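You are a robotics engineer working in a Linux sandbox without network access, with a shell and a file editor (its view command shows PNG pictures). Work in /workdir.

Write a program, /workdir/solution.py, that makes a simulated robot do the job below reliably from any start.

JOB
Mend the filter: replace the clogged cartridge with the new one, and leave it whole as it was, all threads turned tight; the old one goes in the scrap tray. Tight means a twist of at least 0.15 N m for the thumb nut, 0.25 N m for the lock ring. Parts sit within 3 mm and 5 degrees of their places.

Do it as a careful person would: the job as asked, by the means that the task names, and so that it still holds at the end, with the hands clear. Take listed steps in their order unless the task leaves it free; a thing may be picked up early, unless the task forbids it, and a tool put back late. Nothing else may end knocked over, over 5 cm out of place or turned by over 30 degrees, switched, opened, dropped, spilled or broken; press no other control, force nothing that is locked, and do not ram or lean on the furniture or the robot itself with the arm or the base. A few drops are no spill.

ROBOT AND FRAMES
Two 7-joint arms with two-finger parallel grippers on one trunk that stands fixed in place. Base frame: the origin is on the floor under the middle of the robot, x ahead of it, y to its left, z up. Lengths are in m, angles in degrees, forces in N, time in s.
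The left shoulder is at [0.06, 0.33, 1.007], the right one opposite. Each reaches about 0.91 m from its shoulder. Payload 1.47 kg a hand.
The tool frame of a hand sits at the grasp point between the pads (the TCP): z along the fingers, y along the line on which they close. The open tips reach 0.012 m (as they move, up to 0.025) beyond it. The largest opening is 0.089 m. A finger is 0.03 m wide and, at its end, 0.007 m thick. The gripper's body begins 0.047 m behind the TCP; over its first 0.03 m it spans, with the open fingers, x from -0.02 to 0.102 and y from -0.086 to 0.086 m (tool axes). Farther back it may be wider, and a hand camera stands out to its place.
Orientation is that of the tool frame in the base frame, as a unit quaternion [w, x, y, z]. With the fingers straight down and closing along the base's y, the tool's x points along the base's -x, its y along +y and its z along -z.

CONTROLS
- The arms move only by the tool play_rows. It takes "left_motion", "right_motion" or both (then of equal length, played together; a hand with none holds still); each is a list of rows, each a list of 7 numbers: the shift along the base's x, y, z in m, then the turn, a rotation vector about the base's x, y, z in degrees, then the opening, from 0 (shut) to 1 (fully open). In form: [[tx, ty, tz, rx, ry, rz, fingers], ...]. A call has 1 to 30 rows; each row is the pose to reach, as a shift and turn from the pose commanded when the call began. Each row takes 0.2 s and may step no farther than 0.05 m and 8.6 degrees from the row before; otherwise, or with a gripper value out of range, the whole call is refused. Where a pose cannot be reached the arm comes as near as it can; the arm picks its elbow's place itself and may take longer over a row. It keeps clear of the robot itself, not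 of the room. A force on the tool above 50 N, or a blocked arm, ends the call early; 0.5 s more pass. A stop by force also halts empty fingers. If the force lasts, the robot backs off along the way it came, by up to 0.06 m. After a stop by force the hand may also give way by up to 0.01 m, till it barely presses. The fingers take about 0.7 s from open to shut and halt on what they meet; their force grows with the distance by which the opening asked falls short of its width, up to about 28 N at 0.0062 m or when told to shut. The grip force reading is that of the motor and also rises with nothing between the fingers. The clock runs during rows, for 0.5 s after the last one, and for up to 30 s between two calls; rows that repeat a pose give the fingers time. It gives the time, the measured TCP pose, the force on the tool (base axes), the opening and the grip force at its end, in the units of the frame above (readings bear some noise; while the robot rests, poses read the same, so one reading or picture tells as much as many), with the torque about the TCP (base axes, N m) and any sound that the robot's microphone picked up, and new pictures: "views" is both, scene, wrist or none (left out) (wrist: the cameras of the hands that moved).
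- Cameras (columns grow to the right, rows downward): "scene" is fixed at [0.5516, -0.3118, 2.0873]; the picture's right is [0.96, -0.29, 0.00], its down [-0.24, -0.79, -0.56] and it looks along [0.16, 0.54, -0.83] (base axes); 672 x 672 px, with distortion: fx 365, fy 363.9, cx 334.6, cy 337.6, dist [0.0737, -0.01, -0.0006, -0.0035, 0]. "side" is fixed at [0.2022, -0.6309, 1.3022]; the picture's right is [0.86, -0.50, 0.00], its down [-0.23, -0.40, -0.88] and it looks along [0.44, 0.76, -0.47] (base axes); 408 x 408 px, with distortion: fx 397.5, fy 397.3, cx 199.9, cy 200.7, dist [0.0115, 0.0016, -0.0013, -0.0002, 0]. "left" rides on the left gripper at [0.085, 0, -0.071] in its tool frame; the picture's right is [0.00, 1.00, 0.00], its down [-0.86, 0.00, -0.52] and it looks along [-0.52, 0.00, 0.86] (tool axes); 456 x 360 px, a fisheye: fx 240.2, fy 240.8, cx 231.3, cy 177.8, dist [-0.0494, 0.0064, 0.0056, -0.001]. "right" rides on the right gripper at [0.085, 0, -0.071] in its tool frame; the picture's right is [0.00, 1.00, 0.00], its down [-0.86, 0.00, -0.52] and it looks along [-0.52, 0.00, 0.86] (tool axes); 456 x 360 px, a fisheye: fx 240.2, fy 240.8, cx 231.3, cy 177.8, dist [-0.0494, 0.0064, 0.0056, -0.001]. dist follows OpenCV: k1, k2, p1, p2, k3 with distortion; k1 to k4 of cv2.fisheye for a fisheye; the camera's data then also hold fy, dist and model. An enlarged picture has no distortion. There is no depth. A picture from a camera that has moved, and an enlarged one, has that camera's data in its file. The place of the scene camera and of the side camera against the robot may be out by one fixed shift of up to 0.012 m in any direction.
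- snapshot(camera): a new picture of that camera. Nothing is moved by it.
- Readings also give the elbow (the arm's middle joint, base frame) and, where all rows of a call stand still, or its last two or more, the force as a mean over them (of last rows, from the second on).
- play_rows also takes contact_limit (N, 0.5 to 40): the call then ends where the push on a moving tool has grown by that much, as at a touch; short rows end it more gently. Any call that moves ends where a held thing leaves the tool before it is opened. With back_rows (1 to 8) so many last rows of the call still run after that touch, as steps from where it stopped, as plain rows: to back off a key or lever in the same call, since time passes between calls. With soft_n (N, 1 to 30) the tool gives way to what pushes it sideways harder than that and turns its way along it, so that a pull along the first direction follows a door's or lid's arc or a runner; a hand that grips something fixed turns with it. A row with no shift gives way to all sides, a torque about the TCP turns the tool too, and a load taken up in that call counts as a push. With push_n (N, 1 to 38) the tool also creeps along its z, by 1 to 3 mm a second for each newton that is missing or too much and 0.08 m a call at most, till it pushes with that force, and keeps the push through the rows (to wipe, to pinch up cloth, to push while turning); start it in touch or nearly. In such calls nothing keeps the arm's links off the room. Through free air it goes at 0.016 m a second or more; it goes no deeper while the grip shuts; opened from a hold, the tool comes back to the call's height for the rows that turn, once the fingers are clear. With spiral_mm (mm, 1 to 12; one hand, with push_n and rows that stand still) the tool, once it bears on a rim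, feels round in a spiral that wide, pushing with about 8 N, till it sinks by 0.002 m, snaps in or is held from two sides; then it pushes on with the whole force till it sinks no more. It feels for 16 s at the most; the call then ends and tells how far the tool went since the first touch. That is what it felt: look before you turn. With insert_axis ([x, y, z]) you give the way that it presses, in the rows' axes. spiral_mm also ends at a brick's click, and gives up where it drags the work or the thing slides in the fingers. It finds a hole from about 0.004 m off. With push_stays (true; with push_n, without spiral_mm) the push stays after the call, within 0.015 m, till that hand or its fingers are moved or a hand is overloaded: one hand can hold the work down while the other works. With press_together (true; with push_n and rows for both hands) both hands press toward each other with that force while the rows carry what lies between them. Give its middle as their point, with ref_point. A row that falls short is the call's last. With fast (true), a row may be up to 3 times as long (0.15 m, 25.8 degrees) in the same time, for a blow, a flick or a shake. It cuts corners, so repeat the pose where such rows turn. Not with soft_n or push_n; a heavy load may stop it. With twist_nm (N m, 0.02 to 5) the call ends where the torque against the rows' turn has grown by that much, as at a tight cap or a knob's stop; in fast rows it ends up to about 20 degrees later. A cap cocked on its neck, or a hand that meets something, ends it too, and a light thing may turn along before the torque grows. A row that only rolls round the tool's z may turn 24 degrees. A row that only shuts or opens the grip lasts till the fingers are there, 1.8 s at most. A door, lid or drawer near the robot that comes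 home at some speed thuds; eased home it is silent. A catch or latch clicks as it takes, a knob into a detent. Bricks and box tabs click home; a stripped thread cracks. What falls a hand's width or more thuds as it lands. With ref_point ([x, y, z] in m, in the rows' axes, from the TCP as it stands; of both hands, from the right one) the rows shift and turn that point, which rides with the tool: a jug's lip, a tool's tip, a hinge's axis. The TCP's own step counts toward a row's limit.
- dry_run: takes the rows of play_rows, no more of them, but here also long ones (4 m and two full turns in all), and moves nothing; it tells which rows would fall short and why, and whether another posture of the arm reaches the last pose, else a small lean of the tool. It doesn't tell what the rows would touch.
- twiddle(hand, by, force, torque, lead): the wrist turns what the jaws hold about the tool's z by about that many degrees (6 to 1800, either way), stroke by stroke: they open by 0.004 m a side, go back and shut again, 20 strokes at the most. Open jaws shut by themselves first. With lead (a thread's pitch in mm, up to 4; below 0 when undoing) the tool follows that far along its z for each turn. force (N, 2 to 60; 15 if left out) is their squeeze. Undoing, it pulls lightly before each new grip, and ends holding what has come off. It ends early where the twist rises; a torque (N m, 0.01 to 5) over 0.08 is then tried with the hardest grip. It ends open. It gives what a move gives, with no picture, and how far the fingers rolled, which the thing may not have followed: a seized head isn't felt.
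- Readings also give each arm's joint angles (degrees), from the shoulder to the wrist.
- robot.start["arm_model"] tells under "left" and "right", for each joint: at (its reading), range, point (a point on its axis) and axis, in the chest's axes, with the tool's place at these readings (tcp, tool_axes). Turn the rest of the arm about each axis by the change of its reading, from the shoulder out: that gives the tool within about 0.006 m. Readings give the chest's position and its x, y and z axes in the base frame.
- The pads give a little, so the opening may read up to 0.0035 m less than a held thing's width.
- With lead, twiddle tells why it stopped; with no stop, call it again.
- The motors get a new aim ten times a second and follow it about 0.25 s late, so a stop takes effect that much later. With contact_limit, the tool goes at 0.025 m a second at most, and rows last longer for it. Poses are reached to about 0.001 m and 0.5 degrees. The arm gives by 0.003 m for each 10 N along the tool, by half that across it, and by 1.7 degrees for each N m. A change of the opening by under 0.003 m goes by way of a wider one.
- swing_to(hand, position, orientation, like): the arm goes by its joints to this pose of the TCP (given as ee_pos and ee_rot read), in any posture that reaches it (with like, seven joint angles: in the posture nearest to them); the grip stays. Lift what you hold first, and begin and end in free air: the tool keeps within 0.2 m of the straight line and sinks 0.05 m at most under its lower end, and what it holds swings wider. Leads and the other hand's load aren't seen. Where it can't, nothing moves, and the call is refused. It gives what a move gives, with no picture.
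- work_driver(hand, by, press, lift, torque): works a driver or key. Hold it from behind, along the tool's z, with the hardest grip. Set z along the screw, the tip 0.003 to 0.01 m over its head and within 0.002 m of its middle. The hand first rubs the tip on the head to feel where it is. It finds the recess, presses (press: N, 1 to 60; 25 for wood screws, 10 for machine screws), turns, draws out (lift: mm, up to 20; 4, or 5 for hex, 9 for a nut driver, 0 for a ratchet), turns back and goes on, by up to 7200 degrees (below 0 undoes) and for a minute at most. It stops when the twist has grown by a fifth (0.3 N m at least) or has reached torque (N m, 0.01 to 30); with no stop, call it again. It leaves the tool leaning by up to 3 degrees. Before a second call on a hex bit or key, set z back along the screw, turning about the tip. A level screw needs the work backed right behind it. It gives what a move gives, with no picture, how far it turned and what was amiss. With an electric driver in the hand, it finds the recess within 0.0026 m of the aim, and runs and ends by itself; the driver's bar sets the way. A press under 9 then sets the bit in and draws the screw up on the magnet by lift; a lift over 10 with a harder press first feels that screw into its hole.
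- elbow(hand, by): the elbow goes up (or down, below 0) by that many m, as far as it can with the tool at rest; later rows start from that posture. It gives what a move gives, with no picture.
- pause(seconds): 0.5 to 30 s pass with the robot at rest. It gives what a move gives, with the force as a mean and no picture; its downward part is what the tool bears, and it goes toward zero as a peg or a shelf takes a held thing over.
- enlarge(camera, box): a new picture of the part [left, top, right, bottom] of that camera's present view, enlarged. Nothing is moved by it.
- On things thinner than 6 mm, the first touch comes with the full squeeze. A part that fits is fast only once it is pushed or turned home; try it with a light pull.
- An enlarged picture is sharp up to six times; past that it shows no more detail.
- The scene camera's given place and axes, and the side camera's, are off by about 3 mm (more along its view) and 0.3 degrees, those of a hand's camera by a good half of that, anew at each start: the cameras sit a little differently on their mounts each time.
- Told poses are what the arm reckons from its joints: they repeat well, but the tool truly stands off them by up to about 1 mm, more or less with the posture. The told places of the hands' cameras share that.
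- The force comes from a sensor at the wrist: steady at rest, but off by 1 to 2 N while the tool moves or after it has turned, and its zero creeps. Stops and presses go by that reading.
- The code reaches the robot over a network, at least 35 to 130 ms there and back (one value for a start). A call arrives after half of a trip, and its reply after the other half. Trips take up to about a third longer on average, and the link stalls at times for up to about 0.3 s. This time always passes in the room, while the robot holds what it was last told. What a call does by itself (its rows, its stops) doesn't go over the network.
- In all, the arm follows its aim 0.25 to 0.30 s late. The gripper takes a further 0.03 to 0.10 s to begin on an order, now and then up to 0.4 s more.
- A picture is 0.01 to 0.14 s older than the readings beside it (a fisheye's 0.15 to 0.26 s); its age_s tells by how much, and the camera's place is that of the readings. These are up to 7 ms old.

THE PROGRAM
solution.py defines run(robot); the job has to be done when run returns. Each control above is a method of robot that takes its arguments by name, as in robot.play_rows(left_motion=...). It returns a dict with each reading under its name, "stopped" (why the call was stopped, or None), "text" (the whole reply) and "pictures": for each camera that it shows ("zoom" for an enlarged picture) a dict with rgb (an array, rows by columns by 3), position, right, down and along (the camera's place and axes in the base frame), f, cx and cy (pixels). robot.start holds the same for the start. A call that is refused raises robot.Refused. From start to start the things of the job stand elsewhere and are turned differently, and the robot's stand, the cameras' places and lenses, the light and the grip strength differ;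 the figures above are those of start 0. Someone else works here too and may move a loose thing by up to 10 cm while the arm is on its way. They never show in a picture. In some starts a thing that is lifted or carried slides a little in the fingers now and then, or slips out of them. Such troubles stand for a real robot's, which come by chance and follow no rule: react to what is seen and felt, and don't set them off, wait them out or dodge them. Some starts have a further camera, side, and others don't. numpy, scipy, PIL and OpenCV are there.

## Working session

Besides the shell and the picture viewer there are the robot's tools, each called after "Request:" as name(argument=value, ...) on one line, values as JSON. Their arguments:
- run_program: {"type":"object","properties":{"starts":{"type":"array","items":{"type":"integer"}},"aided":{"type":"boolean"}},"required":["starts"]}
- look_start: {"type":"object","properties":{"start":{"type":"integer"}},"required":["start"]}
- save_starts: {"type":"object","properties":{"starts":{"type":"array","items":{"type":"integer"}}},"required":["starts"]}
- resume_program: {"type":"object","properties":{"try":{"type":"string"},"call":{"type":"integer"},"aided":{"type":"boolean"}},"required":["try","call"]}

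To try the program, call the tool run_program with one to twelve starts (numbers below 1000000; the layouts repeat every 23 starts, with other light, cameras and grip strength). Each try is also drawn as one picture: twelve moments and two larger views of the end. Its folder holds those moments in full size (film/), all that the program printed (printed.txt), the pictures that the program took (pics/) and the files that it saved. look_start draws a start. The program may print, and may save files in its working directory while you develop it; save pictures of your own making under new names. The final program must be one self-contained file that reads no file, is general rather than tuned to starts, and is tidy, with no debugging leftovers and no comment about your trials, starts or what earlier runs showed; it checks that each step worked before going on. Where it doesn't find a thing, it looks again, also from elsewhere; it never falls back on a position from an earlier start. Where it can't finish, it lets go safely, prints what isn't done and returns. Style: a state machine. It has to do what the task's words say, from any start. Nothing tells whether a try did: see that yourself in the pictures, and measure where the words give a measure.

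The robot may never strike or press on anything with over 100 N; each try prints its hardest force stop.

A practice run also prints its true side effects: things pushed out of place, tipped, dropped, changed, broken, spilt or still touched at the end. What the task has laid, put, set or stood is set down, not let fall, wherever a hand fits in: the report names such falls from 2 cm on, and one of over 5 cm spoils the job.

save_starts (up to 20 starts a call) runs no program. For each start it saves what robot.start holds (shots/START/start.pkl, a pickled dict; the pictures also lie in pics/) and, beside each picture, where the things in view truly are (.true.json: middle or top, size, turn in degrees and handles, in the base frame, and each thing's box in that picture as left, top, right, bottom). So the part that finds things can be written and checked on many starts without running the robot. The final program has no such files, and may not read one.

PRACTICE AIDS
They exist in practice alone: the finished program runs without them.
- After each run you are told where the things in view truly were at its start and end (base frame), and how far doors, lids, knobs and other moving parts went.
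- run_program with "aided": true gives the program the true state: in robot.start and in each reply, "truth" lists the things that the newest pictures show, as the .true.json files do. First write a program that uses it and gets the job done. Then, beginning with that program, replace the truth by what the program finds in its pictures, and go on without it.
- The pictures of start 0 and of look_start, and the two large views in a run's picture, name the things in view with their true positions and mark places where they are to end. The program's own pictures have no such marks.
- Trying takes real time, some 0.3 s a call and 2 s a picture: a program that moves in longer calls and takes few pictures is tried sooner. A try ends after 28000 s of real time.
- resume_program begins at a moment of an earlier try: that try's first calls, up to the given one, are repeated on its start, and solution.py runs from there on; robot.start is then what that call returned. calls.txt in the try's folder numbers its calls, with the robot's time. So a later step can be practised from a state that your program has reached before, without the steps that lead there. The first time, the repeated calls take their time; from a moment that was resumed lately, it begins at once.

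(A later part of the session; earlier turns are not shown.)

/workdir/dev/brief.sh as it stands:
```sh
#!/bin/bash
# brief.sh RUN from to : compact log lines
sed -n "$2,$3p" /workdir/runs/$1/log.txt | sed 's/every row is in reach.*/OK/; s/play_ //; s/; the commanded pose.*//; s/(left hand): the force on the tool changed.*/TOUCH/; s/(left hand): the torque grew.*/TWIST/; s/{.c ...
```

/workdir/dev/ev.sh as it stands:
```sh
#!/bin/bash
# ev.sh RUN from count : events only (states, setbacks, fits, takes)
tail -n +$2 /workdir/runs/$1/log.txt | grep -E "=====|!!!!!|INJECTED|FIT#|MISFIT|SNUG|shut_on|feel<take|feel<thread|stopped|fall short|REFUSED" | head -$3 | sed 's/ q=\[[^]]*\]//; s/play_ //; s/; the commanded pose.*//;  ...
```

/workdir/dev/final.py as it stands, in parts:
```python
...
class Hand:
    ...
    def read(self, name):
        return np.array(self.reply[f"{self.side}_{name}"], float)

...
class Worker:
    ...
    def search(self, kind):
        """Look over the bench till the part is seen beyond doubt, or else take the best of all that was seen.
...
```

```bash
cd /workdir && n=$(grep -n "REFUSED" runs/019_start66/log.txt | head -1 | cut -d: -f1); W=330 dev/brief.sh 019_start66 $((n-6)) $((n+12)) q
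```

```text
449 swivel<snug<_sn<tighten t=857.1 p=[0.7028,0.1838,0.9271] h=-94.1 a=89.8 F=[-1.6,0.3,3.1] Tz=0.32 w=0.0236 q=[6,42,11,64,-7,74,-78]
450 swivel<snug<_sn<tighten t=858.4 p=[0.7028,0.1838,0.9271] h=-96.2 a=89.7 F=[-0.7,0.0,3.0] Tz=0.35 w=0.0236 q=[6,42,11,64,-7,74,-80]
451 set_opening<release<snug<_sn t=859.5 p=[0.7029,0.1838,0.9257] h=-96.7 a=89.7 F=[-0.2,-0.1,0.1] Tz=0.01 w=0.0416 q=[6,42,11,65,-8,74,-80]
      SNUG thumb nut True undone 276
452 move<is_seated<confirm<tighten_nut t=860.8 p=[0.7026,0.1832,0.9581] h=-96.7 a=89.7 F=[-0.1,-0.1,-0.3] Tz=0.01 w=0.0416 q=[6,42,11,60,-7,79,-80]
453 move<misfit<_mis<is_seated t=865.1 p=[0.7033,0.1843,0.9583] h=146.4 a=90.2 F=[-0.2,0.2,-0.2] Tz=-0.04 w=0.0416 q=[-19,75,101,55,-84,107,-175] left hand out of reach,approached as far as the arm can: row 18 (row 18: joint 7 at its end (1 is at the shoulder); short by 0.001 m and 9.0 degrees)
REFUSED play_rows row 1 steps farther than a row can; nothing moved {'left_motion': [[-0.0005023928548506529,-0.00065242588600542,-0.000200000000000089,0.2581182944253137,0.08001154848346666,-111.9479351266497,0.46741573033707867],[-0.0005023928548506529,-0.00065242588600542,-0.000200000000000089,0.26964418863393064,0.0636581400
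!!!!! tighten_nut Refused row 1 steps farther than a row can; nothing moved
454 move<clear_hand<attempt t=866.4 p=[0.703,0.184,0.9583] h=146.4 a=90.2 F=[0.0,0.1,-0.2] Tz=-0.02 w=0.0416 q=[-19,75,101,55,-84,107,-175]
===== tighten_nut t 866.4 call 454
455 set_opening<approach<tighten_nut t=867.8 p=[0.703,0.184,0.9583] h=146.4 a=90.2 F=[-0.3,0.3,0.0] Tz=-0.04 w=0.04 q=[-19,75,101,55,-83,107,-175]
456 move<approach<tighten_nut t=869.1 p=[0.7029,0.184,0.9583] h=146.3 a=90.2 F=[-0.2,0.3,-0.2] Tz=-0.04 w=0.04 q=[-19,75,101,55,-83,107,-175] left hand out of reach,approached as far as the arm can: row 3 (row 3: joint 7 at its end (1 is at the shoulder); short by 0.0 m and 8.0 degrees)
457 enlar look<find_axis<approach<tighten_nut 
      FIT#79 rod's tip c=[0.7042 0.184  0.9091] tilt=0 hd=0 score=0.92 moved=1.5 true=[0.704,0.183,0.829] tilt 0 err=[ 0.2  1.  80.1] 0.1s
458 feel<approach<tighten_nut t=870.3 p=[0.7029,0.184,0.9583] h=146.3 a=90.2 F=[-0.1,-0.2,-0.1] Tz=0.0 w=0.04 q=[-19,75,101,55,-83,107,-175] left hand out of reach,approached as far as the arm can: row 1 (row 1: joint 7 at its end (1 is at the shoulder); short by 0.002 m and 8.0 degrees)
!!!!! tighten_nut Setback the left arm did not get there
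459 move<clear_hand<attempt t=871.4 p=[0.7029,0.184,0.9583] h=146.4 a=90.2 F=[-0.1,-0.1,-0.1] Tz=0.0 w=0.04 q=[-19,75,101,55,-83,107,-175]
===== tighten_nut t 871.4 call 459
460 move<approach<tighten_nut t=872.7 p=[0.7029,0.184,0.9583] h=146.3 a=90.2 F=[-0.2,-0.2,0.0] Tz=0.0 w=0.04 q=[-19,75,101,55,-83,107,-175] left hand out of reach,approached as far as the arm can: row 3 (row 3: joint 7 at its end (1 is at the shoulder); short by 0.0 m and 8.0 degrees)
```

```bash
cd /workdir && n=$(grep -n "===== fit_disc" runs/019_start61/log.txt | head -1 | cut -d: -f1); dev/ev.sh 019_start61 $n 125 | grep -v "rod's tip" | sed 's/thumb //; s/set_opening<//; s/stopped in row [0-9]* //' | cut -c1-125
```

```text
===== fit_disc t 435.1 call 212
FIT#25 end disc c=[0.6809 0.3995 0.7543] tilt=0 hd=0 score=0.66 true=[0.68,0.399,0.754] tilt 0
218 feel<take p=[0.6752,0.4002,0.7792] h=-8.5 a=70.1 w=0.0499
219 shut_on p=[0.6751,0.4003,0.7794] h=-8.5 a=70.1 w=0.0336
224 feel<set_down p=[0.6945,0.3399,0.7798] h=0.8 a=70.0 w=0.0324 TOUCH
FIT#26 end disc c=[0.7004 0.34   0.7543] tilt=0 hd=0 score=0.68 true=[0.699,0.34,0.754] tilt 0
===== fit_disc t 461.1 call 227
FIT#27 end disc c=[0.7005 0.3399 0.7543] tilt=0 hd=0 score=0.66 true=[0.699,0.34,0.754] tilt 0
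233 feel<take p=[0.7007,0.3402,0.7756] h=1.0 a=89.9 w=0.0504
234 shut_on p=[0.7008,0.3402,0.7758] h=1.0 a=89.9 w=0.0324
FIT#28 end disc c=[0.7006 0.3403 0.7543] tilt=0 hd=0 score=0.55 true=[0.699,0.34,0.754] tilt 0
FIT#30 end disc c=[0.687  0.1974 0.9437] tilt=0 hd=0 score=0.58 true=[0.687,0.197,0.944] tilt 0
242 feel<lower_on p=[0.7174,0.1898,0.9219] h=-12.2 a=90.0 w=0.0324 TOUCH
!!!!! fit_disc Setback the end disc slipped out
===== fit_disc t 496.1 call 247
FIT#31 end disc c=[0.6983 0.3407 0.7543] tilt=0 hd=0 score=0.63 true=[0.698,0.34,0.754] tilt 0
FIT#32 end disc c=[0.6993 0.3397 0.7543] tilt=0 hd=0 score=0.67 true=[0.698,0.34,0.754] tilt 0
258 feel<take p=[0.699,0.3394,0.7759] h=1.0 a=90.0 w=0.0497
259 shut_on p=[0.6991,0.3394,0.7759] h=1.0 a=90.0 w=0.0324
FIT#33 end disc c=[0.6996 0.339  0.7544] tilt=0 hd=0 score=0.57 true=[0.698,0.339,0.754] tilt 0
FIT#35 end disc c=[0.687  0.197  0.9446] tilt=0 hd=0 score=0.59 true=[0.686,0.197,0.945] tilt 0
267 feel<lower_on p=[0.7166,0.191,0.9146] h=-11.8 a=89.9 w=0.0324 TOUCH
273 feel<misfit p=[0.7166,0.1906,0.9235] h=-11.8 a=90.0 w=0.0129 TOUCH
MISFIT end disc 0.7
===== fit_nut t 538.7 call 274
FIT#36 nut c=[0.681  0.0596 0.7553] tilt=0 hd=0 score=0.75 true=[0.68,0.06,0.755] tilt 0
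280 feel<take p=[0.6814,0.0594,0.7766] h=-23.7 a=89.8 w=0.0396
281 shut_on p=[0.6814,0.0594,0.7767] h=-23.7 a=89.8 w=0.0248
FIT#37 nut c=[0.6813 0.0596 0.7552] tilt=0 hd=0 score=0.74 true=[0.68,0.06,0.755] tilt 0
INJECTED DROP ('fit_nut','move','lift',1,0.8895985634108645)
!!!!! fit_nut Setback the nut slipped out
===== fit_nut t 560.1 call 289
FIT#38 nut c=[0.6827 0.0617 0.7553] tilt=0 hd=0 score=0.77 true=[0.682,0.061,0.755] tilt 0
FIT#39 nut c=[0.683  0.0608 0.7553] tilt=0 hd=0 score=0.78 true=[0.682,0.061,0.755] tilt 0
300 feel<take p=[0.6829,0.0605,0.7773] h=-83.5 a=90.0 w=0.0396
301 shut_on p=[0.6829,0.0604,0.7775] h=-83.5 a=90.0 w=0.0248
FIT#40 nut c=[0.6835 0.0603 0.756 ] tilt=0 hd=0 score=0.75 true=[0.683,0.061,0.755] tilt 0
INJECTED DROP ('fit_nut','move','thread_on',1,0.4515874666970422)
!!!!! fit_nut Setback the nut slipped out
MISFIT nut -9.4
===== fit_nut t 603.1 call 316
FIT#41 nut c=[0.6839 0.0921 0.7553] tilt=0 hd=0 score=0.75 true=[0.683,0.091,0.755] tilt 180
FIT#42 nut c=[0.6841 0.0908 0.7553] tilt=0 hd=0 score=0.70 true=[0.683,0.091,0.755] tilt 180
327 feel<take p=[0.6841,0.091,0.7769] h=-95.7 a=90.0 w=0.04
328 shut_on p=[0.6842,0.0909,0.7771] h=-95.7 a=90.0 w=0.0232
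FIT#43 nut c=[0.6838 0.0899 0.7556] tilt=0 hd=0 score=0.57 true=[0.684,0.091,0.755] tilt 180
FIT#45 nut c=[0.6928 0.196  0.945 ] tilt=0 hd=0 score=0.60 true=[0.691,0.196,0.945] tilt 180
340 feel<set_down p=[0.6985,0.3403,0.777] h=0.7 a=89.9 w=0.0232 TOUCH
FIT#46 nut c=[0.6997 0.3406 0.7553] tilt=180 hd=0 score=0.71 true=[0.698,0.34,0.755] tilt 180
===== fit_nut t 651.8 call 343
FIT#47 nut c=[0.6991 0.3402 0.7553] tilt=180 hd=0 score=0.72 true=[0.698,0.34,0.755] tilt 180
349 feel<take p=[0.6949,0.3358,0.7792] h=-134.1 a=110.3 w=0.0396
350 shut_on p=[0.6948,0.3358,0.7794] h=-134.1 a=110.3 w=0.0232
356 feel<set_down p=[0.6771,0.3395,0.7738] h=0.8 a=27.0 w=0.0232 TOUCH
FIT#48 nut c=[0.6989 0.3405 0.7612] tilt=90 hd=1 score=0.78 true=[0.698,0.34,0.761] tilt 90
===== fit_nut t 695.3 call 359
FIT#49 nut c=[0.699  0.3405 0.7614] tilt=90 hd=1 score=0.83 true=[0.698,0.34,0.761] tilt 90
365 feel<take p=[0.6987,0.3404,0.778] h=0.7 a=90.2 w=0.04
366 shut_on p=[0.6987,0.3403,0.7781] h=0.7 a=90.2 w=0.0232
371 feel<set_down p=[0.6802,0.3399,0.7779] h=121.1 a=89.4 w=0.0232 TOUCH
FIT#50 nut c=[0.6807 0.3398 0.761 ] tilt=91 hd=121 score=0.85 true=[0.68,0.339,0.761] tilt 90
===== fit_nut t 730.8 call 374
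FIT#51 nut c=[0.6808 0.3397 0.7612] tilt=91 hd=121 score=0.80 true=[0.68,0.339,0.761] tilt 90
380 feel<take p=[0.6778,0.3443,0.7792] h=121.0 a=110.2 w=0.04
381 shut_on p=[0.6778,0.3442,0.7791] h=121.0 a=110.2 w=0.0232
387 feel<set_down p=[0.6827,0.3392,0.7742] h=1.1 a=27.1 w=0.0232 TOUCH
FIT#52 nut c=[0.6995 0.3402 0.7553] tilt=0 hd=0 score=0.75 true=[0.698,0.34,0.755] tilt 0
===== fit_nut t 760.5 call 390
FIT#53 nut c=[0.6993 0.3404 0.7553] tilt=0 hd=0 score=0.74 true=[0.698,0.34,0.755] tilt 0
396 feel<take p=[0.6993,0.34,0.7766] h=1.0 a=89.9 w=0.0396
397 shut_on p=[0.6993,0.34,0.7766] h=1.0 a=89.9 w=0.0232
FIT#54 nut c=[0.6991 0.3402 0.7551] tilt=0 hd=0 score=0.68 true=[0.698,0.34,0.755] tilt 0
401 move<thread_on p=[0.6931,0.1993,0.9662] h=-11.9 a=89.9 w=0.0 heard: thud (left hand): the held thing left the tool
!!!!! fit_nut Setback the nut slipped out
MISFIT nut -9.2
===== fit_nut t 794.0 call 410
FIT#55 nut c=[0.6977 0.2516 0.7731] tilt=90 hd=168 score=0.91 true=[0.696,0.251,0.773] tilt 90
FIT#56 nut c=[0.6969 0.2512 0.7738] tilt=89 hd=167 score=0.79 true=[0.696,0.251,0.773] tilt 90
421 feel<take p=[0.6836,0.2535,0.7912] h=167.2 a=110.2 w=0.0391
422 shut_on p=[0.6839,0.256,0.7918] h=167.4 a=110.1 w=0.0232
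!!!!! fit_nut Setback the left arm did not get there
431 feel<set_down p=[0.6845,0.3407,0.7744] h=1.3 a=27.1 w=0.0232 TOUCH
FIT#57 nut c=[0.7015 0.3413 0.7553] tilt=0 hd=0 score=0.80 true=[0.7,0.341,0.755] tilt 0
===== fit_nut t 838.0 call 434
FIT#58 nut c=[0.7016 0.3411 0.7553] tilt=0 hd=0 score=0.74 true=[0.7,0.341,0.755] tilt 0
440 feel<take p=[0.7013,0.3413,0.7767] h=1.0 a=89.8 w=0.0405
441 shut_on p=[0.7013,0.3412,0.7767] h=1.0 a=89.8 w=0.0232
FIT#59 nut c=[0.7016 0.3415 0.7552] tilt=0 hd=0 score=0.67 true=[0.7,0.341,0.755] tilt 0
444 move<lift p=[0.7019,0.3411,0.967] h=1.0 a=89.8 w=0.0 heard: thud (left hand): the held thing left the tool
!!!!! fit_nut Setback the nut slipped out
===== fit_nut t 859.1 call 447
FIT#60 nut c=[0.7045 0.3285 0.7553] tilt=0 hd=0 score=0.75 true=[0.703,0.328,0.755] tilt 0
FIT#61 nut c=[0.7041 0.3284 0.7553] tilt=0 hd=0 score=0.76 true=[0.703,0.328,0.755] tilt 0
458 feel<take p=[0.704,0.328,0.7766] h=-0.2 a=90.0 w=0.0405
459 shut_on p=[0.704,0.3281,0.7767] h=-0.2 a=90.0 w=0.0248
FIT#62 nut c=[0.7042 0.3282 0.7552] tilt=0 hd=0 score=0.75 true=[0.703,0.328,0.755] tilt 0
FIT#64 nut c=[0.6921 0.1955 0.9451] tilt=0 hd=0 score=0.73 true=[0.692,0.195,0.945] tilt 0
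467 feel<lower_on p=[0.716,0.1904,0.9335] h=-11.8 a=89.9 w=0.0248 TOUCH
===== tighten_nut t 892.2 call 467
473 shut_on p=[0.7155,0.1904,0.9328] h=123.3 a=89.9 w=0.0248
477 shut_on p=[0.7155,0.1903,0.9316] h=123.1 a=89.8 w=0.0248
481 shut_on p=[0.7155,0.1905,0.9309] h=123.4 a=89.8 w=0.0248
485 shut_on p=[0.7155,0.1907,0.9299] h=123.2 a=89.9 w=0.0248
489 shut_on p=[0.7156,0.1906,0.9286] h=123.2 a=90.0 w=0.0248
493 shut_on p=[0.7156,0.1904,0.9277] h=123.3 a=90.0 w=0.0248
497 shut_on p=[0.7155,0.1903,0.9269] h=123.0 a=90.1 w=0.0248
501 shut_on p=[0.7155,0.1903,0.9261] h=123.0 a=90.1 w=0.0248
502 swivel p=[0.7153,0.1905,0.9258] h=-15.5 a=89.9 w=0.0248 TWIST
SNUG nut False undone -30
516 swivel p=[0.7158,0.1901,0.9257] h=-44.1 a=90.3 w=0.0232 TWIST
SNUG nut True undone -44
528 feel<misfit p=[0.7158,0.1904,0.9355] h=-11.9 a=90.0 w=0.0115 TOUCH
MISFIT nut 0.7
===== fit_dome t 1007.9 call 529
FIT#65 lock ring c=[0.7401 0.4615 0.7588] tilt=0 hd=0 score=0.56 true=[0.739,0.46,0.758] tilt 0
535 feel<take p=[0.7345,0.4606,0.842] h=11.0 a=69.9 w=0.0651
536 shut_on p=[0.7345,0.4603,0.8425] h=10.9 a=69.9 w=0.0453
FIT#66 lock ring c=[0.7405 0.4611 0.759 ] tilt=0 hd=10 score=0.46 true=[0.739,0.46,0.758] tilt 0
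FIT#68 lock ring c=[0.6755 0.1992 0.949 ] tilt=0 hd=-168 score=0.54 true=[0.674,0.199,0.949] tilt 1
544 feel<lower_on p=[0.7113,0.1925,0.9081] h=-11.9 a=69.9 w=0.0453 TOUCH
```

```bash
cd /workdir && n=$(grep -n "^234 " runs/019_start61/log.txt | head -1 | cut -d: -f1); W=250 dev/brief.sh 019_start61 $n $((n+18)); echo; n=$(grep -n "^422 " runs/019_start61/log.txt | head -1 | cut -d: -f1); W=260 dev/brief.sh 019_start61 $n $((n+8)) q
```

```text
234 set_opening<shut_on<take<take_from_bench t=471.3 p=[0.7008,0.3402,0.7758] h=1.0 a=89.9 F=[0.0,-0.3,0.2] Tz=0.0 w=0.0324
235 enlar look<thread_on<put_on<fit 
      FIT#28 end disc c=[0.7006 0.3403 0.7543] tilt=0 hd=0 score=0.55 moved=0.2 true=[0.699,0.34,0.754] tilt 0 err=[1.6 0.3 0.3] 0.1s
236 feel<lift<thread_on<put_on t=473.1 p=[0.7006,0.3402,0.7909] h=1.0 a=89.9 F=[-0.1,-0.1,-0.3] Tz=0.0 w=0.0324
237 move<lift<thread_on<put_on t=476.1 p=[0.7004,0.3401,0.9658] h=1.0 a=89.9 F=[-0.1,0.1,-0.2] Tz=-0.01 w=0.0324
238 move<thread_on<put_on<fit t=479.6 p=[0.6884,0.1962,0.9652] h=-11.7 a=90.0 F=[0.1,-0.1,-0.3] Tz=-0.01 w=0.0324
239 enlar look<thread_on<put_on<fit 
      FIT#29 rod's tip c=[0.716  0.1908 0.9103] tilt=0 hd=0 score=0.93 moved=0.2 true=[0.715,0.19,0.829] tilt 0 err=[ 1.   0.8 81.3] 0.1s
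      FIT#30 end disc c=[0.687  0.1974 0.9437] tilt=0 hd=0 score=0.58 moved=1.7 true=[0.687,0.197,0.944] tilt 0 err=[-0.   0.4 -0.3] 0.0s
240 move<lower_on<thread_on<put_on t=481.1 p=[0.7176,0.1897,0.9652] h=-11.7 a=90.0 F=[0.1,0.0,-0.4] Tz=0.0 w=0.0324
241 feel<lower_on<thread_on<put_on t=483.5 p=[0.7174,0.1895,0.9279] h=-12.2 a=89.9 F=[0.1,-0.1,0.1] Tz=0.01 w=0.0324
242 feel<lower_on<thread_on<put_on t=485.3 p=[0.7174,0.1898,0.9219] h=-12.2 a=90.0 F=[-0.2,0.2,-0.4] Tz=0.0 w=0.0324 stopped in row 6 TOUCH
243 move<lower_on<thread_on<put_on t=486.8 p=[0.7176,0.1893,0.9661] h=-12.2 a=89.9 F=[0.1,-0.1,-0.5] Tz=-0.01 w=0.0324
244 dry_r reaches<choose<park<put_on OK
245 move<set_down<park<put_on t=492.3 p=[0.7005,0.3396,0.8061] h=0.9 a=90.0 F=[0.0,0.2,-0.1] Tz=0.0 w=0.0161
!!!!! fit_disc Setback the end disc slipped out
246 set_opening<release<clear_hand<attempt t=493.6 p=[0.7005,0.3396,0.806] h=0.9 a=90.0 F=[0.0,0.2,-0.2] Tz=0.0 w=0.034
247 move<clear_hand<attempt t=496.1 p=[0.7001,0.3401,0.9601] h=0.9 a=90.0 F=[0.1,0.1,-0.3] Tz=-0.01 w=0.034
===== fit_disc t 496.1 call 247

422 set_opening<shut_on<take<take_from_bench t=814.9 p=[0.6839,0.256,0.7918] h=167.4 a=110.1 F=[-0.2,2.3,0.4] Tz=0.01 w=0.0232 q=[19,34,-12,109,23,19,157]
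423 feel<lift<thread_on<put_on t=816.6 p=[0.684,0.254,0.8064] h=167.2 a=110.2 F=[-0.1,0.1,-0.4] Tz=-0.01 w=0.0232 q=[19,32,-13,109,22,21,158]
424 move<lift<thread_on<put_on t=819.6 p=[0.684,0.2546,0.9693] h=167.3 a=110.1 F=[0.0,0.1,-0.7] Tz=-0.01 w=0.0232 q=[25,18,-21,102,12,42,166]
425 dry_r reaches<choose<park<put_on OK
426 move<set_down<park<put_on t=826.6 p=[0.6844,0.3374,0.9152] h=1.6 a=27.1 F=[-3.7,0.3,3.0] Tz=-0.06 w=0.0232 q=[-4,17,3,116,-175,16,175]
427 move<set_down<park<put_on t=827.5 p=[0.6843,0.3362,0.9069] h=1.8 a=27.1 F=[-3.5,0.3,3.0] Tz=-0.08 w=0.0232 q=[-4,18,3,116,-175,17,175] left hand out of reach,approached as far as the arm can: row 1 (row 1: joint 5,7 at its end (1 is at the shoulder); short
!!!!! fit_nut Setback the left arm did not get there
428 move<clear_hand<attempt t=829.1 p=[0.6843,0.3369,0.9619] h=2.0 a=26.9 F=[-3.4,0.5,3.0] Tz=-0.1 w=0.0232 q=[-17,13,16,114,-168,10,166]
429 dry_r reaches<choose<park<clear_hand OK
```

```bash
cd /workdir && n=$(grep -n "===== park_nut" runs/019_start70/log.txt | head -1 | cut -d: -f1); W=200 dev/brief.sh 019_start70 $((n-4)) $((n+22)); grep -h "left the tool" runs/019_start*/log.txt | sed 's/ F=.*q=\[[^]]*\]//; s/play_ //' | cut -c1-150
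```

```text
137 set_opening<shut_on<regrip<undo t=273.4 p=[0.6534,0.3253,0.9322] h=-135.4 a=90.0 F=[-1.4,0.8,0.2] Tz=-0.01 w=0.0249
138 swivel<undo<undo_nut t=277.0 p=[0.6533,0.3248,0.9325] h=134.3 a=90.2 F=[0.0,-0.3,0.2] Tz=0.0 w=0.0249
139 move<comes_free<undo<undo_nut t=278.0 p=[0.6533,0.3248,0.9358] h=134.2 a=90.2 F=[-0.2,0.0,-0.5] Tz=0.01 w=0.0249
140 move<comes_free<undo<undo_nut t=279.0 p=[0.6534,0.3246,0.9324] h=134.2 a=90.2 F=[0.0,0.0,0.3] Tz=0.01 w=0.0249
===== park_nut t 279.0 call 140
141 feel<lift<take_off<park_nut t=280.6 p=[0.6534,0.3254,0.9483] h=134.2 a=90.2 F=[-0.2,0.1,-0.4] Tz=0.01 w=0.0
!!!!! park_nut Setback the thumb nut slipped out
142 set_opening<release<clear_hand<attempt t=281.6 p=[0.6534,0.3253,0.9469] h=134.2 a=90.2 F=[0.0,0.0,0.0] Tz=0.0 w=0.018
143 move<clear_hand<attempt t=282.6 p=[0.6532,0.3252,0.9582] h=134.2 a=90.2 F=[-0.1,0.0,-0.1] Tz=0.0 w=0.018
144 move<is_seated<clear_hand<attempt t=283.6 p=[0.6534,0.325,0.9582] h=134.4 a=90.0 F=[0.1,0.2,-0.1] Tz=0.0 w=0.018
145 move<misfit<_mis<is_seated t=288.6 p=[0.6534,0.3246,0.9585] h=-0.6 a=89.9 F=[-0.4,0.5,0.5] Tz=-0.03 w=0.018
146 set_opening<misfit<_mis<is_seated t=289.6 p=[0.6534,0.3246,0.9585] h=-0.6 a=89.9 F=[-0.3,0.5,0.5] Tz=-0.03 w=0.0107
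147 feel<misfit<_mis<is_seated t=291.3 p=[0.6533,0.3251,0.9419] h=-0.6 a=90.0 F=[-0.2,0.3,0.9] Tz=0.01 w=0.0107 stopped in row 5 TOUCH
148 move<misfit<_mis<is_seated t=292.3 p=[0.653,0.3252,0.9585] h=-0.6 a=89.9 F=[-0.2,-0.2,-0.2] Tz=0.01 w=0.0107
      MISFIT thumb nut 8.0
===== park_nut t 292.3 call 148
149 set_opening<take_from_filter<pick<take_off t=293.1 p=[0.653,0.3253,0.9585] h=-0.6 a=89.9 F=[-0.2,-0.3,-0.1] Tz=0.01 w=0.04
150 move<take_from_filter<pick<take_off t=294.1 p=[0.653,0.3253,0.9585] h=-0.6 a=89.9 F=[-0.1,-0.2,-0.3] Tz=0.01 w=0.04
151 enlar look<find_axis<take_from_filter<pick 
      FIT#19 rod's tip c=[0.6481 0.3229 0.9094] tilt=0 hd=0 score=0.64 moved=5.3 true=[0.653,0.324,0.829] tilt 0 err=[-4.9 -1.1 80.4] 0.1s
152 feel<take<take_from_filter<pick t=296.2 p=[0.6485,0.3227,0.933] h=-0.6 a=89.9 F=[0.0,0.1,0.1] Tz=-0.01 w=0.04
153 set_opening<shut_on<take<take_from_filter t=297.2 p=[0.6484,0.3249,0.933] h=-0.3 a=89.9 F=[-0.1,2.8,0.5] Tz=0.0 w=0.0244
154 feel<lift<take_off<park_nut t=298.4 p=[0.6484,0.3245,0.9331] h=-0.3 a=90.1 F=[0.6,2.2,0.0] Tz=0.01 w=0.0244 stopped in row 3 TOUCH
155 set_opening<release<lift<take_off t=299.4 p=[0.6482,0.3229,0.9334] h=-0.3 a=90.1 F=[0.1,0.3,0.1] Tz=0.0 w=0.0423
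!!!!! park_nut Stuck the thumb nut does not come free
156 move<clear_hand<attempt t=300.6 p=[0.6482,0.323,0.9592] h=-0.3 a=90.1 F=[0.0,0.2,-0.2] Tz=0.0 w=0.0423
===== undo_nut t 300.6 call 156
401 move<thread_on<put_on<fit_nut t=780.6 p=[0.6931, 0.1993, 0.9662] h=-11.9 a=89.9 heard: thud stopped in row 14 (left hand): the held thing left the
444 move<lift<thread_on<put_on t=855.6 p=[0.7019, 0.3411, 0.967] h=1.0 a=89.8 heard: thud stopped in row 12 (left hand): the held thing left the tool;
489 move<set_down<park<put_on t=882.5 p=[0.5794, 0.5009, 0.8217] h=17.9 a=90.0 heard: thud stopped in row 24 (left hand): the held thing left the tool
```

```bash
cd /workdir && cat > /tmp/tips.py <<'EOF'
import re,glob,numpy as np
rows=[]
for f in sorted(glob.glob('runs/01[5-9]_*/log.txt')):
    L=open(f).read().split('\n'); state=''
    for i,l in enumerate(L):
        if l.startswith('====='): state=l.split()[1]
        m=re.search(r"FIT#(\d+) rod's tip .*score=([\d.]+) moved=([\d.]+) .*err=\[\s*([-\d.]+)\s+([-\d.]+)",l)
        if m and state!='calibrate':
            rows.append((f.split('/')[1],int(m[1]),state,float(m[2]),float(m[3]),np.hypot(float(m[4]),float(m[5])),L[i-1].split()[2] if not 'FIT' in L[i-1] else ''))
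print(len(rows))
import collections
for s in sorted({r[2] for r in rows}):
    a=np.array([r[3:6] for r in rows if r[2]==s]); print(s,len(a),'score',np.percentile(a[:,0],[0,10,50]).round(2),'err',np.percentile(a[:,2],[50,90,100]).round(1))
for r in rows:
    if r[5]>1.8 or r[3]<.7 or r[4]>2.5: print(*[round(x,2) if isinstance(x,float) else x for x in r[:6]])
EOF
python3 /tmp/tips.py | head -70
```

```text
245
fit_disc 38 score [0.89 0.89 0.93] err [1.  1.2 1.9]
fit_dome 17 score [0.91 0.91 0.94] err [1.  1.5 1.6]
fit_new 26 score [0.87 0.9  0.94] err [0.8 1.4 1.6]
fit_nut 24 score [0.65 0.7  0.76] err [0.9 1.8 5.4]
park_disc 26 score [0.92 0.94 0.96] err [0.7 1.3 1.5]
park_dome 43 score [0.92 0.93 0.96] err [1.  1.5 2.4]
park_nut 1 score [0.64 0.64 0.64] err [5. 5. 5.]
scrap_old 25 score [0.88 0.89 0.93] err [0.8 1.3 1.9]
tighten_nut 15 score [0.92 0.92 0.93] err [1.  1.2 1.2]
undo_nut 30 score [0.61 0.93 0.96] err [1.  1.8 3.6]
015_start21 10 park_dome 0.96 3.9 1.0
015_start3 28 fit_nut 0.68 0.1 1.1
016_start10 10 park_dome 0.95 1.2 2.4
016_start2 10 park_dome 0.96 2.7 1.52
016_start9 10 park_dome 0.93 1.0 1.84
018_start55 18 scrap_old 0.92 0.7 1.91
018_start55 29 fit_disc 0.92 0.4 1.92
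018_start55 39 fit_nut 0.92 0.4 1.86
018_start55 40 fit_nut 0.92 0.2 1.8
018_start55 41 fit_nut 0.92 0.4 2.06
019_start60 52 park_dome 0.96 2.8 1.1
019_start60 61 fit_dome 0.96 2.9 1.2
019_start61 12 undo_nut 0.96 0.4 1.84
019_start61 72 fit_dome 0.95 3.4 1.28
019_start63 22 undo_nut 0.97 5.9 1.43
019_start66 72 fit_nut 0.71 5.8 5.41
019_start66 77 fit_nut 0.65 5.7 0.63
019_start67 10 park_dome 0.93 3.7 1.1
019_start69 12 undo_nut 0.61 6.4 2.5
019_start70 19 park_nut 0.64 5.3 5.02
019_start70 20 undo_nut 0.77 3.4 3.58
019_start70 24 park_disc 0.98 3.3 1.22
```

```bash
cd /workdir && cat dev/showfit.py; python3 dev/showfit.py 3 330 019_start66 72 73 77; cp v/a.jpg v/b.jpg; python3 dev/showfit.py 3 330 019_start69 12 11 10; python3 -c "
from PIL import Image
a,b=Image.open('/workdir/v/b.jpg'),Image.open('/workdir/v/a.jpg')
c=Image.new('RGB',(max(a.width,b.width),a.height+b.height));c.paste(a,(0,0));c.paste(b,(0,a.height));c.save('/workdir/v/a.jpg')"; grep -E "FIT#(9|10|11|12|13|14) " runs/019_start69/log.txt | cut -c1-150
```

```text
# showfit.py RUN cols h i j k ...   draws fits
import sys,pickle
exec(open('/workdir/dev/final.py').read())
sys.path.insert(0,'/workdir/dev'); from mont import mont
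KINDS={k.name:k for k in (RING,DOME,NUT,DISC,OLD,NEW,TIP)}
def pic_of(f): return Picture(f['data'],f['tool'],f['mount'])
def draw(pic,parts,col=(0,255,0),text=''):
    im=pic.rgb[...,::-1].astype(np.uint8).copy()
    for part in parts:
        for u,v in pic.project(outline(part,pic.origin)[0]): cv2.circle(im,(int(u*4+.5),int(v*4+.5)),3,col,-1,shift=2)
    cv2.putText(im,text,(3,14),0,0.45,(0,255,255),1)
    return im
def fits(run): return pickle.load(open(f'/workdir/runs/{run}/fits.pkl','rb'))
if __name__=='__main__':
    ims=[]
    for a in sys.argv[3:]:
        if '_' in a: F=fits(a); run=a; continue
        f=F[int(a)]; p=Part(KINDS[f['guesses'][0][0]],*f['found']); ims.append(draw(pic_of(f),[p],text=f"{run[-5:]}#{a} {p.kind.name} {p.score:.2f}"))
    mont(ims,'/workdir/v/a.jpg',int(sys.argv[1]),int(sys.argv[2]))
      FIT#9 rod's tip c=[0.6859 0.112  0.9098] tilt=0 hd=0 score=0.95 moved=0.2 true=[0.687, 0.11, 0.829] tilt 0 err=[-1.1  2.  80.8] 0.0s
      FIT#10 rod's tip c=[0.6875 0.1097 0.9098] tilt=0 hd=0 score=0.96 moved=0.5 true=[0.687, 0.11, 0.829] tilt 0 err=[ 0.5 -0.3 80.8] 0.1s
      FIT#11 lock ring c=[ 0.6321 -0.0154  0.7583] tilt=0 hd=0 score=0.60 moved=9.2 true=[0.632, -0.015, 0.758] tilt 0 err=[ 0.1 -0.4  0.3] 0.1s
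      FIT#12 rod's tip c=[0.6815 0.112  0.9098] tilt=0 hd=0 score=0.61 moved=6.4 true=[0.68, 0.114, 0.829] tilt 0 err=[ 1.5 -2.  80.8] 0.1s
      FIT#13 thumb nut c=[0.6405 0.2802 0.7548] tilt=0 hd=0 score=0.73 moved=0.5 true=[0.64, 0.28, 0.755] tilt 0 err=[ 0.5  0.2 -0.2] 0.1s
      FIT#14 rod's tip c=[0.6811 0.1124 0.9098] tilt=0 hd=0 score=0.96 moved=0.6 true=[0.681, 0.113, 0.829] tilt 0 err=[ 0.1 -0.6 80.8] 0.0s
```

View /workdir/v/a.jpg

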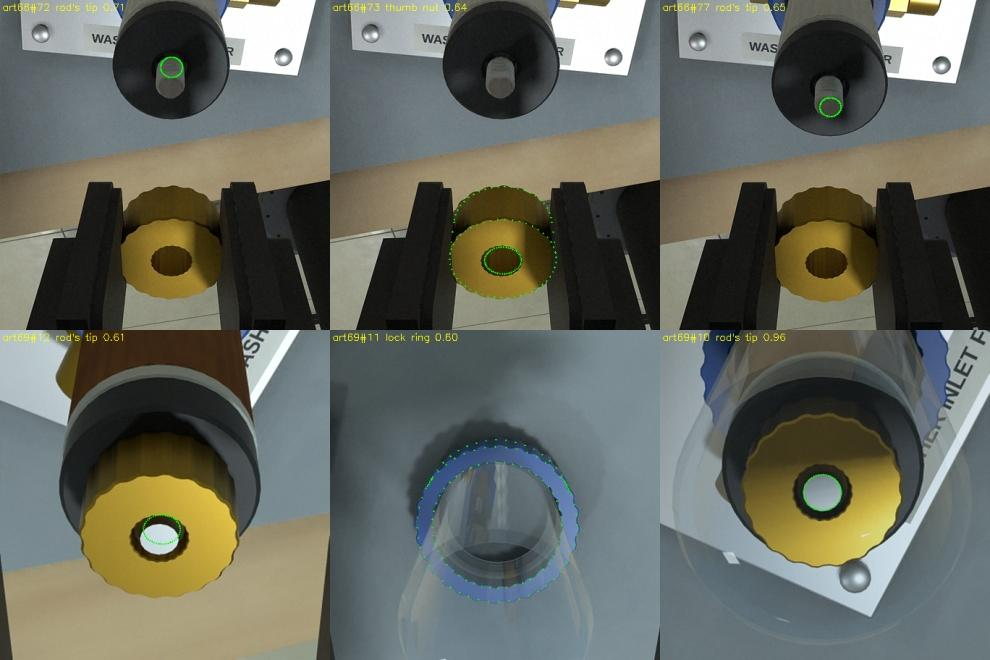

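```bash
cd /workdir && for s in 69 63; do n=$(grep -n "===== park_dome" runs/019_start$s/log.txt | head -1 | cut -d: -f1); W=260 dev/brief.sh 019_start$s $((n-3)) $((n+16)) q; echo; done; grep -h "undo_nut" -A6 runs/019_start*/log.txt | grep "rod's tip" | cut -c1-140
```

```text
 72 set_opening<release<applied<__exit__ t=139.0 p=[0.6827,0.1064,0.8239] h=40.7 a=10.1 F=[0.2,0.5,0.4] Tz=-0.02 w=0.0752 q=[91,104,-81,95,22,35,88]
 73 move<applied<__exit__<undo_ring t=142.6 p=[0.5809,0.1085,1.02] h=0.6 a=9.9 F=[0.3,0.0,0.2] Tz=-0.02 w=0.0752 q=[111,59,-86,146,11,-32,53]
 74 swing swing<applied<__exit__<undo_ring t=145.6 p=[0.6273,0.1101,1.0308] h=-19.4 a=69.7 F=[0.7,0.0,0.0] Tz=-0.02 w=0.0752 q=[21,10,0,101,-1,49,3]
===== park_dome t 145.6 call 74
 75 set_opening<take_from_filter<pick<take_off t=146.5 p=[0.6271,0.1097,1.0299] h=-19.3 a=69.9 F=[0.6,0.1,-0.1] Tz=-0.03 w=0.0653 q=[21,10,0,101,-1,49,2]
 76 move<take_from_filter<pick<take_off t=148.7 p=[0.6817,0.1119,0.9628] h=-19.3 a=70.1 F=[0.3,-0.1,-0.2] Tz=-0.01 w=0.0653 q=[19,23,0,94,0,43,0]
 77 enlar look<find_axis<take_from_filter<pick 
      FIT#10 rod's tip c=[0.6875 0.1097 0.9098] tilt=0 hd=0 score=0.96 moved=0.5 true=[0.687,0.11,0.829] tilt 0 err=[ 0.5 -0.3 80.8] 0.1s
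 78 feel<take<take_from_filter<pick t=152.0 p=[0.6814,0.1119,0.9033] h=-19.3 a=70.2 F=[-0.1,0.1,-0.1] Tz=0.0 w=0.0653 q=[19,27,0,98,0,35,0]
 79 set_opening<shut_on<take<take_from_filter t=153.7 p=[0.6815,0.112,0.9036] h=-19.3 a=70.2 F=[0.2,-0.2,0.2] Tz=0.01 w=0.0445 q=[19,27,0,98,0,35,0]
 80 feel<lift<take_off<park_dome t=155.3 p=[0.6824,0.1115,0.9185] h=-19.3 a=70.2 F=[-0.2,0.1,-0.7] Tz=0.0 w=0.0445 q=[19,26,0,97,0,37,0]
 81 move<lift<take_off<park_dome t=157.7 p=[0.682,0.112,1.042] h=-19.4 a=69.9 F=[-0.2,0.3,-0.8] Tz=-0.02 w=0.0447 q=[19,21,0,85,0,55,0]
 82 dry_r reaches<choose<park<take_off OK
 83 move<set_down<park<take_off t=163.1 p=[0.6345,-0.0172,0.8715] h=-31.1 a=70.1 F=[0.1,0.3,-0.8] Tz=-0.01 w=0.0447 q=[27,32,5,96,-5,32,3]
 84 feel<set_down<park<take_off t=165.1 p=[0.6356,-0.017,0.8584] h=-31.1 a=70.1 F=[0.0,0.0,0.5] Tz=0.0 w=0.0447 q=[27,33,5,97,-5,30,3] stopped in row 7 TOUCH
 85 set_opening<release<set_down<park t=166.0 p=[0.6356,-0.017,0.8584] h=-31.1 a=70.1 F=[0.0,-0.1,0.2] Tz=0.0 w=0.0625 q=[27,33,5,97,-5,30,3]
 86 move<set_down<park<take_off t=167.2 p=[0.6349,-0.0172,0.8964] h=-31.1 a=70.1 F=[-0.1,0.2,0.2] Tz=-0.01 w=0.0625 q=[27,30,5,95,-4,35,3]
 87 enlar look<sight<set_down<park 
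      FIT#11 lock ring c=[ 0.6321 -0.0154  0.7583] tilt=0 hd=0 score=0.60 moved=9.2 true=[0.632,-0.015,0.758] tilt 0 err=[ 0.1 -0.4  0.3] 0.1s
===== undo_nut t 167.2 call 87

 72 set_opening<release<applied<__exit__ t=146.5 p=[0.6771,0.1589,0.8228] h=45.0 a=10.1 F=[-0.2,-3.3,-1.1] Tz=0.32 w=0.0768 q=[91,105,-80,100,24,34,87]
 73 move<applied<__exit__<undo_ring t=150.1 p=[0.5754,0.1536,1.0198] h=5.2 a=9.9 F=[-0.2,-2.3,-0.7] Tz=0.32 w=0.0768 q=[111,58,-87,150,13,-33,51]
 74 swing swing<applied<__exit__<undo_ring t=153.2 p=[0.6204,0.1626,1.0304] h=-15.3 a=70.0 F=[2.3,-3.4,2.5] Tz=0.12 w=0.0768 q=[18,6,-1,106,-1,48,2]
===== park_dome t 153.2 call 74
 75 set_opening<take_from_filter<pick<take_off t=154.3 p=[0.6209,0.1626,1.03] h=-15.2 a=70.1 F=[2.2,-3.3,2.8] Tz=0.13 w=0.0648 q=[18,6,-1,106,-1,48,2]
 76 move<take_from_filter<pick<take_off t=156.6 p=[0.6755,0.1643,0.9623] h=-15.2 a=70.1 F=[2.2,-3.4,2.5] Tz=0.13 w=0.0648 q=[16,19,-1,100,1,41,0]
 77 enlar look<find_axis<take_from_filter<pick 
      FIT#10 rod's tip c=[0.6819 0.163  0.9096] tilt=0 hd=0 score=0.97 moved=0.9 true=[0.681,0.162,0.829] tilt 0 err=[ 0.9  1.  80.6] 0.1s
 78 feel<take<take_from_filter<pick t=160.0 p=[0.6753,0.1647,0.9036] h=-15.2 a=70.1 F=[0.0,0.0,0.0] Tz=0.0 w=0.0648 q=[16,23,-1,104,1,33,-1]
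 79 set_opening<shut_on<take<take_from_filter t=161.8 p=[0.6754,0.1647,0.9039] h=-15.1 a=70.0 F=[0.2,0.1,0.0] Tz=0.01 w=0.0452 q=[16,23,-1,104,1,33,-1]
 80 feel<lift<take_off<park_dome t=163.4 p=[0.6764,0.1645,0.9191] h=-15.3 a=70.1 F=[-0.2,0.0,-0.5] Tz=-0.01 w=0.0452 q=[16,22,-1,103,1,35,-1]
 81 move<lift<take_off<park_dome t=165.9 p=[0.6763,0.1647,1.0424] h=-15.3 a=70.1 F=[0.2,-0.2,-0.5] Tz=0.0 w=0.0452 q=[16,16,-1,91,0,53,0]
 82 dry_r reaches<choose<park<take_off OK
      INJECTED DROP ('park_dome','move','set_down',1,0.2657505228152537)
 86 pause move<set_down<park<take_off t=172.4 p=[0.6627,0.2579,1.0422] h=-6.5 a=69.8 F=[0.0,-0.2,0.1] Tz=0.0 w=0.0 q=[11,10,-5,99,1,51,0]
!!!!! park_dome Setback the dome slipped out
 87 set_opening<release<clear_hand<attempt t=173.8 p=[0.6627,0.2579,1.0422] h=-6.5 a=69.8 F=[0.0,-0.3,0.2] Tz=0.01 w=0.018 q=[11,10,-5,99,1,51,0]
 88 move<clear_hand<attempt t=174.9 p=[0.6627,0.2579,1.0422] h=-6.5 a=69.8 F=[-0.1,-0.1,0.1] Tz=0.0 w=0.018 q=[11,10,-5,99,1,51,0]
===== park_dome t 174.9 call 88
 89 swing swing<go_aloft<overview<candidates t=176.4 p=[0.5295,0.1799,1.1206] h=-0.1 a=60.0 F=[-0.3,0.0,-0.6] Tz=-0.01 w=0.018 q=[30,-18,-7,121,-17,50,30]

      FIT#12 rod's tip c=[0.6669 0.2019 0.9094] tilt=0 hd=0 score=0.96 moved=0.2 true=[0.667, 0.203, 0.829] tilt 0 err=[-0.1 -1.1 80.4] 0.1s
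      FIT#12 rod's tip c=[0.7157 0.1907 0.9103] tilt=0 hd=0 score=0.96 moved=0.4 true=[0.714, 0.19, 0.829] tilt 0 err=[ 1.7  0.7 81.3] 0.1s
      FIT#12 rod's tip c=[0.6452 0.3645 0.9096] tilt=0 hd=0 score=0.94 moved=0.4 true=[0.646, 0.365, 0.829] tilt 0 err=[-0.8 -0.5 80.6] 0.1s
      FIT#22 rod's tip c=[0.6764 0.1653 0.9096] tilt=0 hd=0 score=0.97 moved=5.9 true=[0.675, 0.165, 0.829] tilt 0 err=[ 1.4  0.3 80.6] 0.0s
      FIT#12 rod's tip c=[0.7054 0.1084 0.91  ] tilt=0 hd=0 score=0.94 moved=0.1 true=[0.706, 0.108, 0.829] tilt 0 err=[-0.6  0.4 81. ] 0.0s
      FIT#12 rod's tip c=[0.6216 0.1584 0.9095] tilt=0 hd=0 score=0.96 moved=0.4 true=[0.621, 0.157, 0.829] tilt 0 err=[ 0.6  1.4 80.5] 0.1s
      FIT#12 rod's tip c=[0.7017 0.184  0.9091] tilt=0 hd=0 score=0.93 moved=0.2 true=[0.702, 0.183, 0.829] tilt 0 err=[-0.3  1.  80.1] 0.0s
      FIT#12 rod's tip c=[0.722 0.282 0.91 ] tilt=0 hd=0 score=0.94 moved=0.2 true=[0.722, 0.283, 0.829] tilt 0 err=[ 0. -1. 81.] 0.1s
      FIT#12 rod's tip c=[0.6281 0.2373 0.9094] tilt=0 hd=0 score=0.96 moved=0.6 true=[0.629, 0.237, 0.829] tilt 0 err=[-0.9  0.3 80.4] 0.1s
      FIT#12 rod's tip c=[0.6815 0.112  0.9098] tilt=0 hd=0 score=0.61 moved=6.4 true=[0.68, 0.114, 0.829] tilt 0 err=[ 1.5 -2.  80.8] 0.1s
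      FIT#18 rod's tip c=[0.653  0.325  0.9094] tilt=0 hd=0 score=0.97 moved=0.3 true=[0.652, 0.324, 0.829] tilt 0 err=[ 1.   1.  80.4] 0.0s
      FIT#20 rod's tip c=[0.6499 0.3258 0.9094] tilt=0 hd=0 score=0.77 moved=3.4 true=[0.653, 0.324, 0.829] tilt 0 err=[-3.1  1.8 80.4] 0.0s
      FIT#12 rod's tip c=[0.7223 0.2693 0.9111] tilt=0 hd=0 score=0.97 moved=0.2 true=[0.722, 0.27, 0.829] tilt 0 err=[ 0.3 -0.7 82.1] 0.1s
```

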